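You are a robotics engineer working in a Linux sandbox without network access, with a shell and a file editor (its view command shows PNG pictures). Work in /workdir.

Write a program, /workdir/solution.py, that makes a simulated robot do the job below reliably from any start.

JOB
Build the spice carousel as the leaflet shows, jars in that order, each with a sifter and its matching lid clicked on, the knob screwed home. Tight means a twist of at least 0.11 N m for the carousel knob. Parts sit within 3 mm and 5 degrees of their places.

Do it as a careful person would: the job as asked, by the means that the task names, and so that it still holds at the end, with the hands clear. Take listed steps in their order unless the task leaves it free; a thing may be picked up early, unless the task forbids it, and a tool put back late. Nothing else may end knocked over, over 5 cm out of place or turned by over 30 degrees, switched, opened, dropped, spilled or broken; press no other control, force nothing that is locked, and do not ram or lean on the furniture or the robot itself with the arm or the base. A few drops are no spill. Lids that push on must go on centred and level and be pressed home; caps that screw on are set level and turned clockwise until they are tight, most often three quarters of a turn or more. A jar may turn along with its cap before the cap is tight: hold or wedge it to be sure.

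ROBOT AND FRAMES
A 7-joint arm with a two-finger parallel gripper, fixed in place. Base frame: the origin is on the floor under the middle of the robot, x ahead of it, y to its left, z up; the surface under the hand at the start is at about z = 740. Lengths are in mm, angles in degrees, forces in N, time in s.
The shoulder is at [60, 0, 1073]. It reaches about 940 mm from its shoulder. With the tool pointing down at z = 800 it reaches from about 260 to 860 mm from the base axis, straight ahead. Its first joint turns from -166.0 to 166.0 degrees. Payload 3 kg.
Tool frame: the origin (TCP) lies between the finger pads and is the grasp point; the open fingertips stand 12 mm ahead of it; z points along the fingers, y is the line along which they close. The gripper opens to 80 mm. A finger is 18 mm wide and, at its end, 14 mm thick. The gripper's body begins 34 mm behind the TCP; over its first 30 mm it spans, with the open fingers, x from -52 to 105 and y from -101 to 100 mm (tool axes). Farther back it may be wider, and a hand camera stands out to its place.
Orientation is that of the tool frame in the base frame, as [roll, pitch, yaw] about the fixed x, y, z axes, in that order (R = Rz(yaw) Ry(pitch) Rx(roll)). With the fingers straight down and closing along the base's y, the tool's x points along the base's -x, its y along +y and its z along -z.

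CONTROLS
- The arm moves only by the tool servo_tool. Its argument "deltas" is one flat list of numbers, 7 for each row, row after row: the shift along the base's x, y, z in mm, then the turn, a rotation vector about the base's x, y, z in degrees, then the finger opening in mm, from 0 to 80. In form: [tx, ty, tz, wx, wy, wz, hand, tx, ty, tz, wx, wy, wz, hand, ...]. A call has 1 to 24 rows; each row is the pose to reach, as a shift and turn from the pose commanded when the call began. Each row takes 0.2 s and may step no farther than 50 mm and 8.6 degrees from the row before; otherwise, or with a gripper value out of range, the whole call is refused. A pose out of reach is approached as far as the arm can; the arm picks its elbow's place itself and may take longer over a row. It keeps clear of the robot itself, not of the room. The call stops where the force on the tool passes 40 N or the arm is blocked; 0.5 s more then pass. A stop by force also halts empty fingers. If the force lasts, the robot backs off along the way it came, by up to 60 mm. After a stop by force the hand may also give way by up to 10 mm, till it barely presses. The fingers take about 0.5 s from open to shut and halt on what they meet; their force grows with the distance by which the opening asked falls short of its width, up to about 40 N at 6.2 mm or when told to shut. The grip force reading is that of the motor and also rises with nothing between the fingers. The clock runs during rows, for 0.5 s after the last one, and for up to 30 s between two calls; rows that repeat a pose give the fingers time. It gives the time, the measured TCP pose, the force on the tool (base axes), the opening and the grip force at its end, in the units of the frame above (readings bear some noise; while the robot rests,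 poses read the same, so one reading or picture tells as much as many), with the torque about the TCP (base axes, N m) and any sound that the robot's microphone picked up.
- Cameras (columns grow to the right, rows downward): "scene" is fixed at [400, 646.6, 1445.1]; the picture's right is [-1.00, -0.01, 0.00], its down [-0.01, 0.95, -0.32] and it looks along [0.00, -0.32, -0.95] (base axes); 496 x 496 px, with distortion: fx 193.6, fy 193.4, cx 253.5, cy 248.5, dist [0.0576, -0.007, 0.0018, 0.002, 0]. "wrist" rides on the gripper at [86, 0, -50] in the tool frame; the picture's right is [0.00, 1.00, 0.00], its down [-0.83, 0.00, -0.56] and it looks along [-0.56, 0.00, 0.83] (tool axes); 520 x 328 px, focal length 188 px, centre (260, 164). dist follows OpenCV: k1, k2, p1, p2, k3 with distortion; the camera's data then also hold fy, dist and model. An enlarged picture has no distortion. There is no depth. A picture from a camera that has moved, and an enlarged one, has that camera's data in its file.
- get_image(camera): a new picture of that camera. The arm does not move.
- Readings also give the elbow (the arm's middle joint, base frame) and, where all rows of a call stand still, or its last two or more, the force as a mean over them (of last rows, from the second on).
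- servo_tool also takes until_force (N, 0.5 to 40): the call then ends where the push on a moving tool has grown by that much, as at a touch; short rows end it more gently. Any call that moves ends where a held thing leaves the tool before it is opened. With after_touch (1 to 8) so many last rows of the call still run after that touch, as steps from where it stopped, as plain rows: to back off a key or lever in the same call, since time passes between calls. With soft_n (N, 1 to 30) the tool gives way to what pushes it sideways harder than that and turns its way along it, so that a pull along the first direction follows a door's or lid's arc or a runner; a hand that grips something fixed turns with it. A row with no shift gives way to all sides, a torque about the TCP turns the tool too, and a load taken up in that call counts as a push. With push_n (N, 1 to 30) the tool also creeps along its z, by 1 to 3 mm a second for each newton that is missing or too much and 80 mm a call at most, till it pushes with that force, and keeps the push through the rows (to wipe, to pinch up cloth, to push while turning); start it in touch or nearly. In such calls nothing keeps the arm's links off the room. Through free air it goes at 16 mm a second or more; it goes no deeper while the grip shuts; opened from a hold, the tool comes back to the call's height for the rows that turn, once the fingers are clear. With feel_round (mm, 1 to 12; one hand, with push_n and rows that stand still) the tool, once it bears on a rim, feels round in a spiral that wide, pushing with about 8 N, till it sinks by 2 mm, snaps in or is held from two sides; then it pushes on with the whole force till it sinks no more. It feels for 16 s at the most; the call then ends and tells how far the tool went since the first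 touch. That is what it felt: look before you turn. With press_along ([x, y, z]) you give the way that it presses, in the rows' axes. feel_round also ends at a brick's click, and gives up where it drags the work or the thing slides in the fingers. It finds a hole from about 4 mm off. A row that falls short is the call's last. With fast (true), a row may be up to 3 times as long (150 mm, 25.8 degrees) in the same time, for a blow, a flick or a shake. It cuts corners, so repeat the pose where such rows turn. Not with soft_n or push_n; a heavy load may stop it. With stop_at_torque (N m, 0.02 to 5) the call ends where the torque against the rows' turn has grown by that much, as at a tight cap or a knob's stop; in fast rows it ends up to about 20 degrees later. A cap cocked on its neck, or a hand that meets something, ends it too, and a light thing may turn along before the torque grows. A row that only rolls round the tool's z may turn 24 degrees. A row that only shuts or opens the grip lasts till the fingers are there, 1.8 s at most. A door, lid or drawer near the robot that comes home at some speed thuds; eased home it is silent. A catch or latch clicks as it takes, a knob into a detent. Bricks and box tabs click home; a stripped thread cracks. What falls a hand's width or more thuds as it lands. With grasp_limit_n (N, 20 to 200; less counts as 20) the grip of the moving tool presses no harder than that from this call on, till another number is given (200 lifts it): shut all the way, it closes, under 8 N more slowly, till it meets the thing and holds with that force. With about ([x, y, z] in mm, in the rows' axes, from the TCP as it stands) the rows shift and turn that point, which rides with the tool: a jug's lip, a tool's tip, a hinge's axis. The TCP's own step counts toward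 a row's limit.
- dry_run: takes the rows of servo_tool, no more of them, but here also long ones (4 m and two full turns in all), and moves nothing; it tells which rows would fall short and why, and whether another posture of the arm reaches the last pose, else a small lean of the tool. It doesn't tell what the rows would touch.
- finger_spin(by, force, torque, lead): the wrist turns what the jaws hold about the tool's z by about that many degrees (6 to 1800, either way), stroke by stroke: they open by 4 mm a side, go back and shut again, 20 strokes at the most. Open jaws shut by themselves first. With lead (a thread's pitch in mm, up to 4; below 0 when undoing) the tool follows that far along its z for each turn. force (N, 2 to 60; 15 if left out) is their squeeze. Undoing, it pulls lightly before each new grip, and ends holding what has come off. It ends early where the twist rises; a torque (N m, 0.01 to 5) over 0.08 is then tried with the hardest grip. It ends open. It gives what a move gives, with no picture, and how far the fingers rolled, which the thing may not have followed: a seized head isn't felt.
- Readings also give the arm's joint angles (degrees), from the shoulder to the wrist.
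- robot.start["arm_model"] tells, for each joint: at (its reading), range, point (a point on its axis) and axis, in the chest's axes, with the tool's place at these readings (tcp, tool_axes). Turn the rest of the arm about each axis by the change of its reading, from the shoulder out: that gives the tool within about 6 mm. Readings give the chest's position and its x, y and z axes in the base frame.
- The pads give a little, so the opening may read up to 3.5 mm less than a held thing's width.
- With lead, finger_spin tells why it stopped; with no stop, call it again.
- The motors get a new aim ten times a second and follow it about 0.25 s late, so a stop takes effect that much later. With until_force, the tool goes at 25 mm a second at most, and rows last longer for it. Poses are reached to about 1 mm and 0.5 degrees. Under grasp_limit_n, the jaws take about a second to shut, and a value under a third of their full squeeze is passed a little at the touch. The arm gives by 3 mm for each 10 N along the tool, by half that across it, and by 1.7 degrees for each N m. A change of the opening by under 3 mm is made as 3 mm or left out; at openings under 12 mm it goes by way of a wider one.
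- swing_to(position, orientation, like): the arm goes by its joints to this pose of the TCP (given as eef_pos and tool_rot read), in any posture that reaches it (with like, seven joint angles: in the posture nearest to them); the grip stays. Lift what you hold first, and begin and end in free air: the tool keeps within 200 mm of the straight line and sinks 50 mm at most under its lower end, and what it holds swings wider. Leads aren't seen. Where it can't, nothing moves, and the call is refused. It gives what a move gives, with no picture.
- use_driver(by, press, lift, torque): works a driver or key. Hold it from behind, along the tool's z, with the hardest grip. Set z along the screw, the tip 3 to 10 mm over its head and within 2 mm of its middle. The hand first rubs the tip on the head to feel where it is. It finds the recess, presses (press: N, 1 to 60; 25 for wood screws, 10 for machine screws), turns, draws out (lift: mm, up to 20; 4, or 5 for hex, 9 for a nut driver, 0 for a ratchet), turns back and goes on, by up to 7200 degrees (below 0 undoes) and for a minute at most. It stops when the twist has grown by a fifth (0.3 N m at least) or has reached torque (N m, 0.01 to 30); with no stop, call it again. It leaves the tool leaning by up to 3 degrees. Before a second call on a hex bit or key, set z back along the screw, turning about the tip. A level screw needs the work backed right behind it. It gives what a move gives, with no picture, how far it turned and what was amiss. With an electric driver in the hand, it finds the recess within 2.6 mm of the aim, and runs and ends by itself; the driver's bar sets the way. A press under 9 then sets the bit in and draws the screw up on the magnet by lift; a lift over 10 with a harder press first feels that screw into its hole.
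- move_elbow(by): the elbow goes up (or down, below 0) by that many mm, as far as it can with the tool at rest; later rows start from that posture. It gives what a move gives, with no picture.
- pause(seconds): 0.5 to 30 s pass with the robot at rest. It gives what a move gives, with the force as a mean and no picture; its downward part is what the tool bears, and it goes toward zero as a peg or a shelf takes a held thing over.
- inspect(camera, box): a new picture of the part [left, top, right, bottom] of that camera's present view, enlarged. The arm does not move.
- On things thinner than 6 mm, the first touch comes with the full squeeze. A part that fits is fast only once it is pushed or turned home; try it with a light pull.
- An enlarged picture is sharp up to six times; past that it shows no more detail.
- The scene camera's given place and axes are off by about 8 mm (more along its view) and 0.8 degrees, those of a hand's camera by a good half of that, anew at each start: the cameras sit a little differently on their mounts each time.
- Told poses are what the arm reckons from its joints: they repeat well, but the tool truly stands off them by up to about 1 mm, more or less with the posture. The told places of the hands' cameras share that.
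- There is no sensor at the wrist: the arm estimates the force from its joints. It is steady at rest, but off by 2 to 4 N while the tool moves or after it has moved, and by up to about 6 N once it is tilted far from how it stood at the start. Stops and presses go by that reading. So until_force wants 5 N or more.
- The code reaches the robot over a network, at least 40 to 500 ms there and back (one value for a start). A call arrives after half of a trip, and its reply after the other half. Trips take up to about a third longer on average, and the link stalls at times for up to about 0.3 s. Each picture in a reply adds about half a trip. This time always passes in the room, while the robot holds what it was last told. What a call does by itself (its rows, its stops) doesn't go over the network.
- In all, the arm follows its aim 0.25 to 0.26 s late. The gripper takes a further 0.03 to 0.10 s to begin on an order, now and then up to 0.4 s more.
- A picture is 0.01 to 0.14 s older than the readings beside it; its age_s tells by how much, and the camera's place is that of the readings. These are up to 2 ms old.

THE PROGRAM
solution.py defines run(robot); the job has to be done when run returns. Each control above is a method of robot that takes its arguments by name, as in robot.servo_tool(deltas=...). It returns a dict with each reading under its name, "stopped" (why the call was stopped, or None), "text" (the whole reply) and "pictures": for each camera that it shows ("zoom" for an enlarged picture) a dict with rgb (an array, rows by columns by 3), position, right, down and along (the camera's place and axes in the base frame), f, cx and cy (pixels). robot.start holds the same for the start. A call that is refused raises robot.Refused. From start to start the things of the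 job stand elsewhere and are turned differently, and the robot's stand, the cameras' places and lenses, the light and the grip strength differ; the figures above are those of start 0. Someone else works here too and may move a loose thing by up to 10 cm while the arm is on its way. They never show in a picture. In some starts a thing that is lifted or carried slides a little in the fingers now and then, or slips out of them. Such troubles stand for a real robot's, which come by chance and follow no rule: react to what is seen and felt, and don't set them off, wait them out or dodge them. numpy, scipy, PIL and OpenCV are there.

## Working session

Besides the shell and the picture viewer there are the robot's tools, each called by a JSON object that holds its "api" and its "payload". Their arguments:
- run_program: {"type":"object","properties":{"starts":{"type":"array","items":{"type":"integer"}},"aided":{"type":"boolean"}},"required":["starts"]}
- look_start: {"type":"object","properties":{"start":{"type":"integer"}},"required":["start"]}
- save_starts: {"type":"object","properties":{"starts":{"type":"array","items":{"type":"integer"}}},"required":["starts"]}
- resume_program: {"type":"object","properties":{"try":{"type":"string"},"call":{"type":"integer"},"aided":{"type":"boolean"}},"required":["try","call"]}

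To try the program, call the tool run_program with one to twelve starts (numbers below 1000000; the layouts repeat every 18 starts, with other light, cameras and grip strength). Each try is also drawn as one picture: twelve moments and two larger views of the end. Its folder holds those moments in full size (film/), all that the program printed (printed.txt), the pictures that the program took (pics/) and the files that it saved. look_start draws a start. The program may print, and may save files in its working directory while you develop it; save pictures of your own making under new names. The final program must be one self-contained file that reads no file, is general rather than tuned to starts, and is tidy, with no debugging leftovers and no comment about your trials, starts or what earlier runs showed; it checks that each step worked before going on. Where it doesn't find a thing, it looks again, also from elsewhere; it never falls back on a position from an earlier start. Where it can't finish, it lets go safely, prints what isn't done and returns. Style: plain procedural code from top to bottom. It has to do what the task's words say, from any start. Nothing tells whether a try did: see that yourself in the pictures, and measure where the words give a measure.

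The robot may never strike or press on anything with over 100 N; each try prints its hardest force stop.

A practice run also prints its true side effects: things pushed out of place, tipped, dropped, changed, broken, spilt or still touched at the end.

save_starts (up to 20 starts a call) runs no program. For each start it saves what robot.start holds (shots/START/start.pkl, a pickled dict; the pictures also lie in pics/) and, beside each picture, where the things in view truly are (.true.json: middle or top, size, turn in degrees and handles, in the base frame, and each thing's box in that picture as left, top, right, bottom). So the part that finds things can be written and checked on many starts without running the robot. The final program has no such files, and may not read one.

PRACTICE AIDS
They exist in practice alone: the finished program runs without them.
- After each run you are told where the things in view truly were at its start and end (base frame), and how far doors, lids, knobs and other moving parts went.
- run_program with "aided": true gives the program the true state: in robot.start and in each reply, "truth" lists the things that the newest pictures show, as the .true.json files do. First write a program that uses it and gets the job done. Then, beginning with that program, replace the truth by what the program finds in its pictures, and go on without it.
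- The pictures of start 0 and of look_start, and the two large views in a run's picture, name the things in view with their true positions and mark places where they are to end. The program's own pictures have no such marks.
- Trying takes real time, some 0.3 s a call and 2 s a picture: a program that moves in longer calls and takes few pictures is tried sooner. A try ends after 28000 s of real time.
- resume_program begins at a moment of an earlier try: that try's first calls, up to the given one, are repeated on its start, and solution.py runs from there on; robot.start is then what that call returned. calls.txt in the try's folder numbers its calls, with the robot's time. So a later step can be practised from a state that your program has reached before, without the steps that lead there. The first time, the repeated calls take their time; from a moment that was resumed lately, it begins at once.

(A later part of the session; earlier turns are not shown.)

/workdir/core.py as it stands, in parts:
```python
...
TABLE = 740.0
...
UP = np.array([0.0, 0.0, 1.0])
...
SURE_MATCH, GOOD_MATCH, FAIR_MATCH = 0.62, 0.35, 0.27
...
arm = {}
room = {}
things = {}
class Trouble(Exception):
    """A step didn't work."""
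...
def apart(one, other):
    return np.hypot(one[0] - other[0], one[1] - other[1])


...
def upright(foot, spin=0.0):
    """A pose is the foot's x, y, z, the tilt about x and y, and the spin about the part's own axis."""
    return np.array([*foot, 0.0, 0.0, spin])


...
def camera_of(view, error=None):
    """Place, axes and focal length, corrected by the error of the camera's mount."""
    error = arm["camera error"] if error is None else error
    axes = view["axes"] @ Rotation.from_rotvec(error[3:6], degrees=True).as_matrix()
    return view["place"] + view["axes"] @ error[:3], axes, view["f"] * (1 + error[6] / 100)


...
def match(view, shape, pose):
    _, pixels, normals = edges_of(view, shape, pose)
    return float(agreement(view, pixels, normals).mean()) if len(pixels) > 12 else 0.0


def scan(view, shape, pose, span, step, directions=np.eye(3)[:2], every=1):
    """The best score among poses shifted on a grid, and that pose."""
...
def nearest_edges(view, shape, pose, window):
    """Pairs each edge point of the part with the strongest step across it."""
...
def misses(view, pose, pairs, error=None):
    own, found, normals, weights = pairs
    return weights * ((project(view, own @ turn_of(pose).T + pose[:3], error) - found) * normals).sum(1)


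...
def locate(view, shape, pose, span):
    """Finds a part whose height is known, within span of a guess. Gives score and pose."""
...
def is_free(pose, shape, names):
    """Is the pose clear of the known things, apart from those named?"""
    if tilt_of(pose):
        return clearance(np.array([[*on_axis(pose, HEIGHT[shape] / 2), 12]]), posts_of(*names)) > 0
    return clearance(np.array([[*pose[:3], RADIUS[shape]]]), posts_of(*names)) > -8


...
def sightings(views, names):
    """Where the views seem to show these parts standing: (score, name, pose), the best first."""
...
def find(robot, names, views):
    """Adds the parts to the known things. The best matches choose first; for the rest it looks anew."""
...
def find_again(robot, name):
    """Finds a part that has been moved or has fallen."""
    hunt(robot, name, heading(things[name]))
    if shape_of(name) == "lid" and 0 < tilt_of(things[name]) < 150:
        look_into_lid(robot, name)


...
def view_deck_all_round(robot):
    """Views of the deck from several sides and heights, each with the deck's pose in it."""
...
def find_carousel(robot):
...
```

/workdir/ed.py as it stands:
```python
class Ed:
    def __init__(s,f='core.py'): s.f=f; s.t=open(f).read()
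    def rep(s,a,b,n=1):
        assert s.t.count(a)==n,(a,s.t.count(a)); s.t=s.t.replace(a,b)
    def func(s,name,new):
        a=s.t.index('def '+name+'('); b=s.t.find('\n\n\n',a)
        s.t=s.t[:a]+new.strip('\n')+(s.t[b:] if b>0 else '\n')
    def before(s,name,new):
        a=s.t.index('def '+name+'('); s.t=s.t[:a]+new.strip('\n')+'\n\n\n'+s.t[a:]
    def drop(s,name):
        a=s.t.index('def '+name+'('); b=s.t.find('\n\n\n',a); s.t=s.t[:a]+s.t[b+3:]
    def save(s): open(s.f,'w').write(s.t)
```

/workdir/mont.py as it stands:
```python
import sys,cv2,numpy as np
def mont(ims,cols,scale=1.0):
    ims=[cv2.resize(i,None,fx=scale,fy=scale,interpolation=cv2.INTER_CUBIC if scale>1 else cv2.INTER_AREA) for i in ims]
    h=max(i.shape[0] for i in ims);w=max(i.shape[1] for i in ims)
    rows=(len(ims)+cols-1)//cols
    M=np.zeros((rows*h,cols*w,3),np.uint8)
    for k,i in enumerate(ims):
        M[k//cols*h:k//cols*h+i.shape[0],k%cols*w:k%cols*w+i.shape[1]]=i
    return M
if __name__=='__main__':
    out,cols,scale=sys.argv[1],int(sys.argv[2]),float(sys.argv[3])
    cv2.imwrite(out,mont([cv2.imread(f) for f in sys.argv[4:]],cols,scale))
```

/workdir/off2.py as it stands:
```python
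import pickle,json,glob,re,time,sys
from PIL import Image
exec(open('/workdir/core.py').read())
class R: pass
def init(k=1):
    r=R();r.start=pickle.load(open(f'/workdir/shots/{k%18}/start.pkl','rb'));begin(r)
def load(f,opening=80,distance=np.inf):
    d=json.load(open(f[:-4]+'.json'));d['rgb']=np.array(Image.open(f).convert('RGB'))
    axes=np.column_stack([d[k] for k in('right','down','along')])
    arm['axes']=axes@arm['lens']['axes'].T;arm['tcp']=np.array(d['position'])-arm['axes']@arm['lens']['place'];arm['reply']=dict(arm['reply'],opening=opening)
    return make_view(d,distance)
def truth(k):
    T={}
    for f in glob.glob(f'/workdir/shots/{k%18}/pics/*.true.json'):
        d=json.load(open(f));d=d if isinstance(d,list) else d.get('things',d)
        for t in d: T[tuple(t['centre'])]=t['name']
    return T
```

View /tmp/m.png

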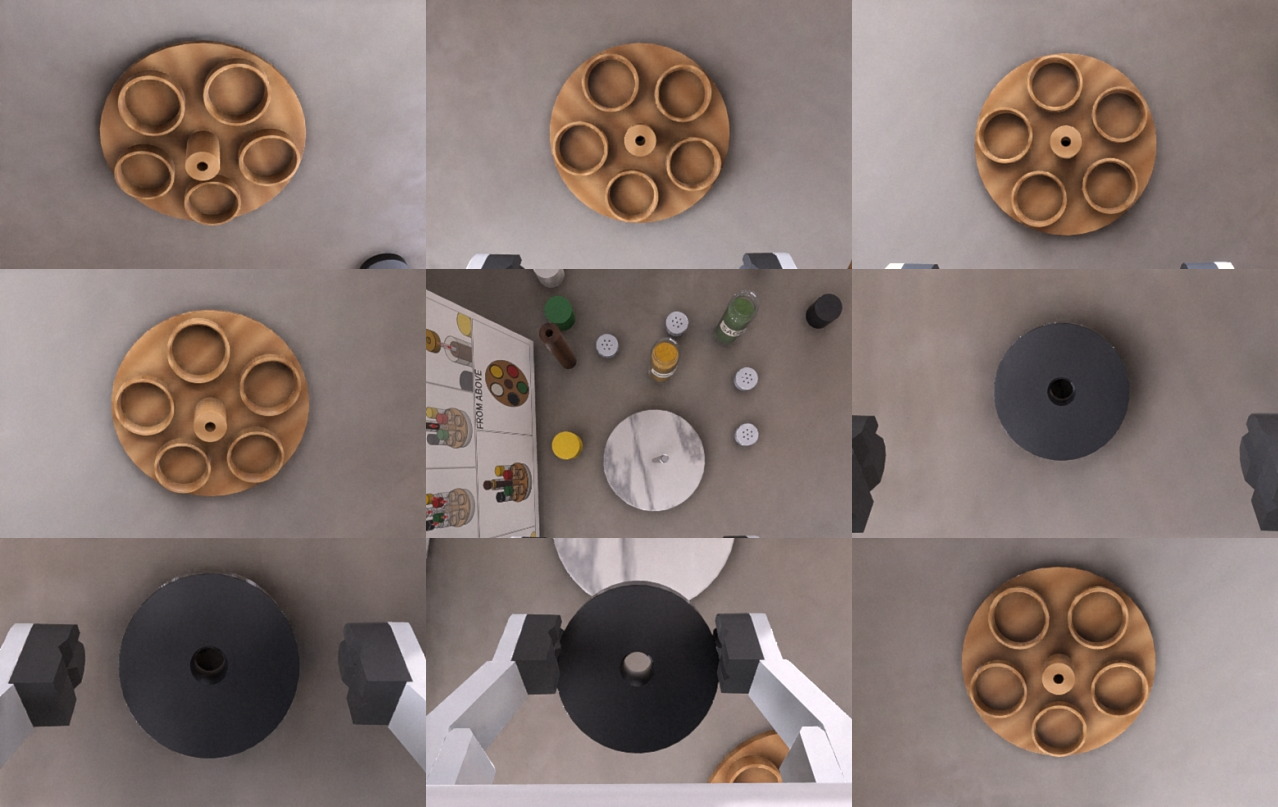

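```bash
cd /workdir && cat k1.py | head -30; cat > c1.py <<'E'
exec(open('/workdir/off2.py').read())
np.set_printoptions(linewidth=200,suppress=True,precision=2)
def deckviews(t):
    S=pickle.load(open(f'runs/{t}/states.pkl','rb')); n,a,r,th=S[min(S)]
    arm.update(a); room.update(r); things.update(th); used=arm['camera error']; arm['camera error']=np.zeros(7)
    fs=sorted(glob.glob(f'runs/{t}/pics/*_zoom.png')); out=[]
    for f in fs[9:22]:
        d=json.load(open(f[:-4]+'.json'))
        if 300<d['f']<1000 and len(out)<5:
            out.append(load(f,distance=np.linalg.norm(np.array(d['position'])-th['deck'][:3]-UP*21)))
    return out,used,fs
def solve(views,windows,prior=(4,4,4,.5,.5,.5,.5),verbose=False):
    arm['camera error']=np.zeros(7)
    poses=[locate(v,'deck',things['deck'],22)[1] for v in views]
    fit=np.r_[np.zeros(7),np.mean(poses,axis=0)[[0,1,5]]]
    for window in windows:
        pairs=[nearest_edges(v,'deck',p,window) for v,p in zip(views,poses)]
        r=least_squares(lambda x:np.concatenate([x[:7]/prior]+[misses(v,upright([*x[7:9],TABLE],x[9]),p,x[:7]) for v,p in zip(views,pairs)]),fit,loss='soft_l1',f_scale=.3)
        fit=r.x; arm['camera error']=fit[:7]; poses=[upright([*fit[7:9],TABLE],fit[9])]*len(views)
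        if verbose: print(window,fit,'%.1f'%r.cost,np.array([match(v,'deck',poses[0]) for v in views]))
    return fit
if __name__=='__main__':
    for t in ('057_start104','057_start100','057_start103'):
        views,used,fs=deckviews(t); print(t,used,[round(v['place'][2]-TABLE) for v in views])
        solve(views,(2,2.5,1.5,1.5,1.5,1.5),verbose=True)
        print('loose'); solve(views,(2,2.5,1.5,1.5),prior=(40,40,40,5,5,5,5),verbose=True)
E
OMP_NUM_THREADS=1 python3 c1.py
```

```text
exec(open('/workdir/off2.py').read())
import mont
def draw(view,shape,pose,z=1.0,half=None):
    im=cv2.resize(view['rgb'],None,fx=z,fy=z,interpolation=cv2.INTER_CUBIC)[...,::-1].copy()
    own,px,n=edges_of(view,shape,pose); a=agreement(view,px,n)
    for p,g in zip(px,a): cv2.circle(im,(int(p[0]*z),int(p[1]*z)),1,(0,255,0) if g>.4 else (0,0,255),-1)
    if half is None: return im
    m=(px.max(0)+px.min(0))/2*z
    return cv2.getRectSubPix(im,(2*half,2*half),(float(m[0]),float(m[1])))
def restore(t,c):
    init(int(t.split('start')[1]))
    n,a,r,th=pickle.load(open(f'/workdir/runs/{t}/states.pkl','rb'))[c]
    arm.update(a); room.update(r); things.update(th)
if __name__=='__main__':
    restore('042_start65',114)
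    v=load('runs/043_start65/pics/143_zoom.png',distance=400); w=load('runs/043_start65/pics/140_zoom.png')
    print(v['size'],w['size'],w['f'])
    p=resting('jar',(540,-4),90,38)
    s,p=locate(v,'jar',p,10); print(s,p,likeness(v,'paprika jar',p),match(w,'jar',p))
    cv2.imwrite('v/a.png',mont.mont([v['rgb'][...,::-1],draw(v,'jar',p)],2,0.8))
057_start104 [ 2.25 -3.62 -0.58 -0.71  0.07  0.19 -1.45] [390, 310, 298, 320, 390]
2 [  2.58  -3.38  -3.21  -0.62   0.     0.26   0.47 499.87 245.84  29.11] 304.8 [0.78 0.76 0.76 0.74 0.74]
2.5 [  2.4   -3.54  -1.31  -0.69   0.05   0.17  -0.92 499.8  245.79  29.23] 433.2 [0.78 0.78 0.78 0.78 0.8 ]
1.5 [  2.63  -3.58  -1.63  -0.71   0.02   0.    -1.1  499.89 245.8   29.45] 205.1 [0.78 0.78 0.79 0.8  0.82]
1.5 [  2.37  -2.96  -2.64  -0.61   0.07  -0.04  -1.29 500.06 245.83  29.52] 202.8 [0.79 0.8  0.81 0.85 0.85]
1.5 [  1.45  -1.84  -5.93  -0.38   0.23  -0.09  -1.21 500.56 245.93  29.59] 113.4 [0.9  0.88 0.89 0.9  0.86]
1.5 [  1.26  -1.45  -8.95  -0.31   0.27  -0.13  -0.64 500.71 245.95  29.61] 104.5 [0.92 0.9  0.91 0.9  0.85]
loose
2 [  2.63  -3.36  -4.13  -0.62  -0.01   0.36   0.74 499.86 245.84  29.  ] 303.6 [0.78 0.76 0.76 0.74 0.73]
2.5 [  2.44  -3.47  -2.17  -0.68   0.03   0.25  -0.67 499.78 245.78  29.15] 433.5 [0.78 0.78 0.78 0.78 0.8 ]
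1.5 [  2.63  -3.59  -1.91  -0.71   0.01   0.1   -1.03 499.88 245.8   29.34] 200.7 [0.78 0.78 0.79 0.8  0.82]
1.5 [  2.32  -2.9   -3.28  -0.59   0.08  -0.02  -1.18 500.09 245.84  29.5 ] 199.5 [0.79 0.8  0.82 0.86 0.85]
057_start100 [ 6.56  0.92 -0.55  0.4   0.02 -0.31 -0.91] [390, 311, 298, 320, 389]
2 [  6.55   0.89  -0.53   0.39   0.03  -0.38  -0.85 586.74 316.15 -29.12] 209.0 [0.93 0.89 0.91 0.9  0.9 ]
2.5 [  6.56   0.87  -0.95   0.39   0.02  -0.25  -0.81 586.7  316.14 -29.24] 219.4 [0.93 0.9  0.9  0.89 0.9 ]
1.5 [  6.58   0.92  -0.55   0.4    0.02  -0.3   -0.91 586.71 316.15 -29.19] 187.2 [0.93 0.9  0.91 0.9  0.9 ]
1.5 [  6.56   0.92  -0.51   0.4    0.03  -0.33  -0.91 586.72 316.15 -29.16] 189.2 [0.93 0.9  0.91 0.9  0.9 ]
1.5 [  6.56   0.93  -0.49   0.4    0.02  -0.33  -0.92 586.72 316.15 -29.16] 188.8 [0.93 0.9  0.91 0.9  0.9 ]
1.5 [  6.58   0.92  -0.5    0.4    0.02  -0.32  -0.92 586.72 316.15 -29.17] 187.9 [0.93 0.9  0.91 0.9  0.9 ]
loose
2 [  6.54   0.89  -0.4    0.39   0.03  -0.42  -0.9  586.75 316.15 -29.08] 207.8 [0.93 0.89 0.91 0.9  0.9 ]
2.5 [  6.54   0.89  -0.83   0.39   0.03  -0.28  -0.85 586.71 316.14 -29.21] 216.7 [0.93 0.9  0.9  0.89 0.9 ]
1.5 [  6.56   0.92  -0.44   0.4    0.03  -0.35  -0.94 586.72 316.15 -29.14] 186.7 [0.93 0.9  0.91 0.9  0.9 ]
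1.5 [  6.56   0.93  -0.31   0.4    0.03  -0.37  -0.97 586.72 316.15 -29.12] 186.4 [0.93 0.9  0.91 0.9  0.9 ]
057_start103 [-0.86 -3.23  0.39 -0.52 -0.03 -0.27 -0.09] [390, 310, 298, 320, 389]
2 [ -0.87  -3.18   0.24  -0.52  -0.02  -0.27  -0.05 568.33 289.65 -14.98] 124.7 [0.91 0.88 0.88 0.89 0.86]
2.5 [ -0.89  -3.26   0.2   -0.53  -0.02  -0.27  -0.06 568.34 289.64 -14.98] 143.2 [0.91 0.88 0.88 0.89 0.86]
1.5 [ -0.86  -3.22   0.38  -0.52  -0.03  -0.27  -0.09 568.33 289.66 -14.98] 105.6 [0.91 0.88 0.88 0.89 0.86]
1.5 [ -0.85  -3.22   0.35  -0.52  -0.03  -0.26  -0.08 568.33 289.66 -14.99] 105.0 [0.91 0.88 0.88 0.89 0.86]
1.5 [ -0.85  -3.22   0.35  -0.52  -0.03  -0.26  -0.08 568.33 289.66 -14.98] 104.9 [0.91 0.88 0.88 0.89 0.86]
1.5 [ -0.85  -3.22   0.33  -0.52  -0.03  -0.27  -0.07 568.33 289.66 -14.98] 105.5 [0.91 0.88 0.88 0.89 0.86]
loose
2 [ -0.88  -3.19   0.33  -0.52  -0.02  -0.3   -0.08 568.33 289.65 -14.95] 124.2 [0.91 0.88 0.88 0.89 0.86]
2.5 [ -0.9   -3.27   0.34  -0.53  -0.02  -0.31  -0.1  568.34 289.64 -14.93] 142.8 [0.91 0.88 0.88 0.89 0.86]
1.5 [ -0.86  -3.24   0.49  -0.53  -0.03  -0.3   -0.12 568.33 289.66 -14.94] 105.6 [0.91 0.88 0.88 0.89 0.86]
1.5 [ -0.85  -3.23   0.46  -0.53  -0.03  -0.3   -0.11 568.33 289.66 -14.95] 105.1 [0.91 0.88 0.88 0.89 0.86]
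```

```bash
cd /workdir && cat > e13.py <<'E'
from ed import Ed
e=Ed()
e.func('calibrate','''
def fit_camera(views, poses):
    """Finds the error of the camera's mount with which all views of the deck agree. Gives the deck's pose.

    The error along the view is searched first, since it changes how large the deck seems.
    """
    def scans(depth):
        arm["camera error"] = np.array([0, 0, depth, 0, 0, 0, 0], float)
        return [scan(view, "deck", pose, 10, 0.8, every=2) for view, pose in zip(views, poses)]

    rough = scans(max(range(-21, 22, 3), key=lambda depth: sum(score for score, _ in scans(depth))))
    poses = [locate(view, "deck", pose, 3)[1] for view, (_, pose) in zip(views, rough)]
    fit = np.r_[arm["camera error"], np.mean(poses, axis=0)[[0, 1, 5]]]
    for window in (2, 2.5, 1.5, 1.5, 1.5):
        pairs = [nearest_edges(view, "deck", pose, window) for view, pose in zip(views, poses)]
        fit = least_squares(
            lambda x: np.concatenate([x[:7] / (4, 4, 4, 0.5, 0.5, 0.5, 0.5)] + [
                misses(view, upright([*x[7:9], TABLE], x[9]), pair, x[:7]) for view, pair in zip(views, pairs)]),
            fit, loss="soft_l1", f_scale=0.3).x
        arm["camera error"] = fit[:7]
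        poses = [upright([*fit[7:9], TABLE], fit[9])] * len(views)
    return poses[0]


def calibrate(robot):
    """Measures the error of the camera's mount on the deck, anew if the deck has been moved meanwhile."""
    for _ in range(3):
        views, poses = zip(*view_deck_all_round(robot))
        deck = fit_camera(views, poses)
        if min(match(view, "deck", deck) for view in views) > GOOD_MATCH:
            things["deck"] = deck
            return
        arm["camera error"] = np.zeros(7)
        find_again(robot, "deck")
    raise Trouble("the views of the deck don't agree")
''')
e.save()
E
python3 e13.py && cat > c2.py <<'E'
exec(open('/workdir/c1.py').read().split("if __name__")[0])
half=int(sys.argv[1]); rng=np.random.default_rng(half)
for d in sorted(glob.glob('runs/057_*')+glob.glob('runs/052_*'))[half::2]:
    t=d[5:]; views,used,fs=deckviews(t)
    if len(views)<5: print(t,'views',len(views)); continue
    deck=things['deck'].copy(); res=[]; t0=time.time()
    for trial in range(3):
        if trial==0: vs=views; want=None
        else:
            want=np.r_[rng.normal(0,7,2),(-1)**trial*rng.uniform(10,18),rng.normal(0,.8,3),base[6]]
            vs=[]
            for v in views:
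                place,axes,f=camera_of(v,base); A=axes@Rotation.from_rotvec(-want[3:6],degrees=True).as_matrix()
                vs.append(dict(v,axes=A,place=place-A@want[:3]))
        arm['camera error']=np.zeros(7)
        p=fit_camera(vs,[locate(v,'deck',deck+np.r_[4,-5,0,0,0,1],22)[1] for v in vs]); e=arm['camera error']; m=min(match(v,'deck',p) for v in vs)
        if trial==0: base=e.copy(); res.append('%s moved %.2f m%.2f'%(e[[2,6]],abs(e-used)[:3].max(),m))
        else: res.append('z%+.0f err %.2f m%.2f'%(want[2],abs(e-want)[:3].max(),m))
    print(t,*res,'%.0fs'%((time.time()-t0)/3),sep=' | ',flush=True)
E
(OMP_NUM_THREADS=1 python3 c2.py 0 > /tmp/a.txt 2>&1 &) ; OMP_NUM_THREADS=1 python3 c2.py 1; sleep 15; cat /tmp/a.txt
```

```text
052_start65 | [ 3.15 -0.4 ] moved 0.04 m0.84 | z-11 err 0.15 m0.85 | z+14 err 0.02 m0.84 | 9s
052_start78 | [ 1.39 -0.28] moved 0.03 m0.93 | z-12 err 0.02 m0.93 | z+16 err 0.04 m0.93 | 9s
052_start80 | [ 3.75 -0.81] moved 0.05 m0.82 | z-14 err 0.15 m0.82 | z+16 err 0.02 m0.82 | 10s
052_start82 | [-2.06 -0.34] moved 0.03 m0.85 | z-10 err 0.01 m0.85 | z+14 err 0.15 m0.85 | 10s
052_start84 | [-1.72 -0.38] moved 0.01 m0.85 | z-16 err 0.04 m0.85 | z+17 err 0.09 m0.85 | 10s
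052_start86 | [-3.58 -0.56] moved 0.02 m0.86 | z-16 err 0.04 m0.86 | z+18 err 0.15 m0.86 | 9s
057_start101 | [ 1.95 -0.45] moved 0.01 m0.90 | z-10 err 0.13 m0.90 | z+12 err 0.04 m0.90 | 8s
057_start103 | [ 0.36 -0.08] moved 0.04 m0.86 | z-11 err 0.08 m0.86 | z+10 err 0.06 m0.86 | 9s
057_start105 | [ 1.46 -0.16] moved 0.02 m0.85 | z-16 err 0.12 m0.85 | z+13 err 0.02 m0.85 | 9s
057_start74 | [-1.37 -0.66] moved 0.05 m0.86 | z-11 err 0.01 m0.86 | z+13 err 0.21 m0.86 | 9s
057_start89 | [ 3.9  -0.36] moved 0.06 m0.87 | z-13 err 0.10 m0.87 | z+13 err 0.03 m0.87 | 9s
057_start99 | [ 2.76 -0.25] moved 0.05 m0.89 | z-16 err 0.10 m0.89 | z+14 err 0.01 m0.89 | 9s
052_start63 | [ 7.38 -0.31] moved 0.02 m0.87 | z-10 err 0.14 m0.87 | z+14 err 0.04 m0.87 | 9s
052_start66 | [ 2.86 -0.36] moved 0.02 m0.83 | z-16 err 0.11 m0.83 | z+10 err 0.02 m0.83 | 9s
052_start79 | [ 7.53 -0.48] moved 0.02 m0.90 | z-18 err 0.09 m0.90 | z+11 err 0.01 m0.90 | 10s
052_start81 | [ 2.79 -0.46] moved 0.05 m0.90 | z-17 err 0.19 m0.90 | z+13 err 0.04 m0.90 | 9s
052_start83 | [ 1.71 -0.83] moved 0.01 m0.86 | z-16 err 0.14 m0.86 | z+14 err 0.04 m0.86 | 10s
052_start85 | [-9.09 -0.25] moved 1.60 m0.92 | z-11 err 0.06 m0.92 | z+13 err 0.16 m0.92 | 9s
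057_start100 | [-0.48 -0.92] moved 0.07 m0.90 | z-14 err 0.05 m0.90 | z+16 err 0.15 m0.90 | 8s
057_start102 | [ 4.42 -0.24] moved 0.08 m0.89 | z-16 err 0.08 m0.89 | z+10 err 0.01 m0.89 | 9s
057_start104 | [-9.1  -0.62] moved 8.51 m0.85 | z-17 err 0.04 m0.85 | z+12 err 0.15 m0.85 | 8s
057_start106 | [ 6.47 -0.36] moved 0.04 m0.85 | z-15 err 0.08 m0.85 | z+17 err 0.01 m0.85 | 9s
057_start78 | [ 2.76 -0.75] moved 0.01 m0.93 | z-18 err 0.06 m0.93 | z+11 err 0.00 m0.93 | 9s
057_start96 | [ 5.11 -0.21] moved 0.04 m0.91 | z-12 err 0.08 m0.91 | z+14 err 0.01 m0.91 | 9s
```

```bash
cd /workdir && cat > c3.py <<'E'
exec(open('/workdir/c1.py').read().split("if __name__")[0])
half=int(sys.argv[1]); rng=np.random.default_rng(half)
if len(sys.argv)>2: exec(open(sys.argv[2]).read())
def surveyviews(t):
    out=[]
    for f in sorted(glob.glob(f'runs/{t}/pics/*_zoom.png')):
        if json.load(open(f[:-4]+'.json'))['f']>300: break
        out.append(load(f))
    return out
for d in sorted(glob.glob('runs/057_*'))[half::2]:
    t=d[5:]; _,base,fs=deckviews(t); T=dict(things); views=surveyviews(t); res=[]
    if t.endswith('104'): base=np.array([1.26,-1.45,-9.1,-.31,.27,-.13,-.62])
    for z in (0,-12,12,-17,17):
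        want=np.r_[rng.normal(0,5,2),z,rng.normal(0,.6,3),base[6]]; vs=[]
        for v in views:
            place,axes,f=camera_of(v,base); A=axes@Rotation.from_rotvec(-want[3:6],degrees=True).as_matrix()
            vs.append(dict(v,axes=A,place=place-A@want[:3]))
        arm['camera error']=np.zeros(7); things.clear(); room['leaflet']=None; s=''
        for n in ('base','deck'):
            o=sightings(vs,[n]); 
            if not o: s+=' none'; continue
            wrong=[x[0] for x in o if apart(x[2],T[n])>30]
            s+=' %.2f%s(%.2f)'%(o[0][0],'' if apart(o[0][2],T[n])<20 else ' WRONG',max(wrong,default=0)); things[n]=o[0][2]
        res.append('%+d:'%z+s)
    print(t,*res,sep=' |',flush=True)
E
(OMP_NUM_THREADS=1 python3 c3.py 0 > /tmp/a.txt 2>&1 &) ; OMP_NUM_THREADS=1 python3 c3.py 1; sleep 15; cat /tmp/a.txt
```

```text
057_start101 |+0: 0.85(0.57) 0.87(0.20) |-12: 0.71(0.60) 0.71(0.19) |+12: 0.84(0.46) 0.77(0.20) |-17: 0.72(0.60) 0.67(0.20) |+17: 0.71(0.43) 0.69(0.19)
057_start103 |+0: 0.89(0.54) 0.80(0.11) |-12: 0.59 WRONG(0.59) 0.21 WRONG(0.21) |+12: 0.70(0.41) 0.64(0.13) |-17: 0.62 WRONG(0.62) 0.23 WRONG(0.23) |+17: 0.58(0.38) 0.61(0.12)
057_start105 |+0: 0.89(0.54) 0.84(0.13) |-12: 0.67(0.65) 0.80(0.16) |+12: 0.74(0.46) 0.69(0.14) |-17: 0.61 WRONG(0.61) 0.26 WRONG(0.26) |+17: 0.59(0.43) 0.69(0.12)
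057_start74 |+0: 0.82(0.52) 0.80(0.18) |-12: 0.61 WRONG(0.61) 0.24 WRONG(0.24) |+12: 0.86(0.40) 0.76(0.12) |-17: 0.51 WRONG(0.51) 0.21 WRONG(0.21) |+17: 0.61(0.37) 0.59 WRONG(0.10)
057_start89 |+0: 0.85(0.59) 0.79(0.10) |-12: 0.63 WRONG(0.63) 0.25 WRONG(0.25) |+12: 0.79(0.49) 0.74(0.11) |-17: 0.62 WRONG(0.62) 0.24 WRONG(0.24) |+17: 0.60(0.40) 0.62(0.15)
057_start99 |+0: 0.88(0.55) 0.83(0.09) |-12: 0.68(0.61) 0.72(0.21) |+12: 0.72(0.41) 0.73(0.13) |-17: 0.62(0.56) 0.66(0.12) |+17: 0.60(0.40) 0.68(0.14)
057_start100 |+0: 0.89(0.63) 0.86(0.25) |-12: 0.65 WRONG(0.65) 0.28 WRONG(0.28) |+12: 0.75(0.45) 0.71(0.15) |-17: 0.62 WRONG(0.62) 0.27 WRONG(0.27) |+17: 0.65(0.43) 0.67(0.13)
057_start102 |+0: 0.92(0.54) 0.83(0.19) |-12: 0.74(0.68) 0.75(0.19) |+12: 0.82(0.51) 0.77(0.18) |-17: 0.71(0.58) 0.66(0.12) |+17: 0.71(0.50) 0.78(0.19)
057_start104 |+0: 0.88(0.61) 0.82(0.16) |-12: 0.65(0.63) 0.73(0.17) |+12: 0.86(0.48) 0.78(0.12) |-17: 0.62(0.53) 0.60(0.09) |+17: 0.75(0.40) 0.64(0.10)
057_start106 |+0: 0.86(0.55) 0.79(0.17) |-12: 0.64(0.60) 0.75(0.15) |+12: 0.77(0.44) 0.72(0.18) |-17: 0.60 WRONG(0.60) 0.30 WRONG(0.30) |+17: 0.54(0.42) 0.66(0.17)
057_start78 |+0: 0.90(0.64) 0.88(0.17) |-12: 0.71(0.68) 0.74 WRONG(0.15) |+12: 0.79(0.47) 0.83(0.18) |-17: 0.65 WRONG(0.65) 0.28 WRONG(0.28) |+17: 0.57(0.46) 0.82(0.16)
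057_start96 |+0: 0.85(0.59) 0.85(0.10) |-12: 0.59 WRONG(0.59) 0.22 WRONG(0.22) |+12: 0.56(0.47) 0.82(0.10) |-17: 0.56 WRONG(0.56) 0.20 WRONG(0.20) |+17: 0.50(0.44) 0.65(0.11)
```

```bash
cd /workdir && cat > e14.py <<'E'
from ed import Ed
e=Ed()
e.rep('''    find(robot, ["base"], views)
''','''    find(robot, ["base", "deck"], views)
''')
e.rep('''    find(robot, ["deck"], views)
''','')
e.save()
E
python3 e14.py && grep -n -A22 '^def survey' core.py && python3 - <<'E'
t=open('/workdir/c3.py').read()
a=t.index("        for n in ('base','deck'):"); b=t.index("        res.append")
t=t[:a]+'''        o=sightings(vs,['base','deck'])
        for sc,n,p in o:
            if sc>GOOD_MATCH and n not in things and is_free(p,n,[]): things[n]=p; s+=' %s %.2f d%.0f'%(n[0],sc,apart(p,T[n]))
'''+t[b:]
open('/workdir/c3.py','w').write(t)
E
(OMP_NUM_THREADS=1 python3 c3.py 0 > /tmp/a.txt 2>&1 &) ; OMP_NUM_THREADS=1 python3 c3.py 1; sleep 15; cat /tmp/a.txt
```

```text
893:def survey(robot):
894-    """Finds the base, the leaflet and all parts, round the place that the scene camera looks at."""
895-    scene = robot.start["pictures"]["scene"]
896-    place, along = np.array(scene["position"]), np.array(scene["along"])
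897-    aim = heading(place + along * (TABLE - place[2]) / along[2])
898-    side = -1 if heading(arm["tcp"]) > aim else 1
899-    room["headings"] = list(aim + side * np.arange(-75, 76, 15))
900-    views = [overlook(robot, angle) for angle in room["headings"]]
901-    find(robot, ["base", "deck"], views)
902-    base = things["base"][:3]
903-    for angle in aim + np.arange(-135, 136, 15):
904-        if abs(angle - heading(base)) < 78 < abs(angle - aim) and abs(angle) < 140:
905-            room["headings"].append(angle)
906-            views.append(overlook(robot, angle))
907-    room["table tone"] = tone(min(views, key=lambda view: apart(view["place"], base)), base + 125 * circle(24))
908-    calibrate(robot)
909-    find_carousel(robot)
910-    room["leaflet"] = find_leaflet(robot)
911-    find(robot, [name for name in STEPS if name not in things], views)
912-    room["table"] = cv2.convexHull(np.float32([pose[:2] for pose in things.values()]))
913-
914-
915-# ---------------------------------------------------------------- picking up and setting down
057_start101 |+0: d 0.87 d4 b 0.85 d3 |-12: d 0.71 d5 b 0.71 d13 |+12: b 0.84 d9 d 0.77 d6 |-17: b 0.72 d9 d 0.67 d3 |+17: b 0.71 d2 d 0.69 d8
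057_start103 |+0: b 0.89 d8 d 0.80 d9 |-12: d 0.63 d22 b 0.51 d28 |+12: b 0.70 d4 d 0.64 d7 |-17: b 0.62 d217 |+17: d 0.61 d7 b 0.58 d3
057_start105 |+0: b 0.89 d6 d 0.84 d6 |-12: d 0.80 d9 b 0.67 d6 |+12: b 0.74 d6 d 0.69 d10 |-17: d 0.73 d5 b 0.59 d2 |+17: d 0.69 d5 b 0.59 d10
057_start74 |+0: b 0.82 d5 d 0.80 d5 |-12: d 0.74 d7 b 0.57 d10 |+12: b 0.86 d5 d 0.76 d3 |-17: d 0.58 d11 b 0.44 d11 |+17: b 0.61 d17 d 0.59 d23
057_start89 |+0: b 0.85 d5 d 0.79 d6 |-12: d 0.71 d10 b 0.61 d7 |+12: b 0.79 d2 d 0.74 d5 |-17: d 0.68 d10 b 0.57 d4 |+17: d 0.62 d12 b 0.60 d8
057_start99 |+0: b 0.88 d11 d 0.83 d13 |-12: d 0.72 d7 b 0.68 d5 |+12: d 0.73 d5 b 0.72 d9 |-17: d 0.66 d14 b 0.62 d3 |+17: d 0.68 d4 b 0.60 d3
057_start100 |+0: b 0.89 d4 d 0.86 d3 |-12: d 0.72 d1 b 0.63 d3 |+12: b 0.75 d9 d 0.71 d12 |-17: d 0.69 d5 b 0.61 d4 |+17: d 0.67 d12 b 0.65 d9
057_start102 |+0: b 0.92 d2 d 0.83 d1 |-12: d 0.75 d3 b 0.74 d7 |+12: b 0.82 d5 d 0.77 d3 |-17: b 0.71 d9 d 0.66 d1 |+17: d 0.78 d4 b 0.71 d5
057_start104 |+0: b 0.88 d7 d 0.82 d8 |-12: d 0.73 d4 b 0.65 d9 |+12: b 0.86 d15 d 0.78 d12 |-17: b 0.62 d10 d 0.60 d8 |+17: b 0.75 d6 d 0.64 d9
057_start106 |+0: b 0.86 d6 d 0.79 d8 |-12: d 0.75 d6 b 0.64 d7 |+12: b 0.77 d6 d 0.72 d4 |-17: d 0.70 d7 b 0.60 d13 |+17: d 0.66 d6 b 0.54 d12
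057_start78 |+0: b 0.90 d7 d 0.88 d4 |-12: d 0.74 d27 b 0.71 d11 |+12: d 0.83 d3 b 0.79 d5 |-17: d 0.77 d10 b 0.64 d7 |+17: d 0.82 d8 b 0.57 d9
057_start96 |+0: b 0.85 d11 d 0.85 d10 |-12: d 0.77 d6 b 0.52 d1 |+12: d 0.82 d1 b 0.56 d9 |-17: d 0.70 d7 b 0.45 d8 |+17: d 0.65 d9 b 0.50 d10
```

```bash
cd /workdir && cat > e15.py <<'E'
from ed import Ed
e=Ed()
e.rep('''    find(robot, ["base", "deck"], views)
''','''    find(robot, ["deck"], views)
    calibrate(robot)
    find(robot, ["base"], views)
''')
e.rep('''    calibrate(robot)
    find_carousel(robot)
''','''    find_carousel(robot)
''')
e.save()
E
python3 e15.py && grep -n -A22 '^def survey' core.py && cp core.py core_v5.py && cat core.py devlog.py > solution.py && python3 -m py_compile solution.py
```

```text
893:def survey(robot):
894-    """Finds the base, the leaflet and all parts, round the place that the scene camera looks at."""
895-    scene = robot.start["pictures"]["scene"]
896-    place, along = np.array(scene["position"]), np.array(scene["along"])
897-    aim = heading(place + along * (TABLE - place[2]) / along[2])
898-    side = -1 if heading(arm["tcp"]) > aim else 1
899-    room["headings"] = list(aim + side * np.arange(-75, 76, 15))
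900-    views = [overlook(robot, angle) for angle in room["headings"]]
901-    find(robot, ["deck"], views)
902-    calibrate(robot)
903-    find(robot, ["base"], views)
904-    base = things["base"][:3]
905-    for angle in aim + np.arange(-135, 136, 15):
906-        if abs(angle - heading(base)) < 78 < abs(angle - aim) and abs(angle) < 140:
907-            room["headings"].append(angle)
908-            views.append(overlook(robot, angle))
909-    room["table tone"] = tone(min(views, key=lambda view: apart(view["place"], base)), base + 125 * circle(24))
910-    find_carousel(robot)
911-    room["leaflet"] = find_leaflet(robot)
912-    find(robot, [name for name in STEPS if name not in things], views)
913-    room["table"] = cv2.convexHull(np.float32([pose[:2] for pose in things.values()]))
914-
915-
```

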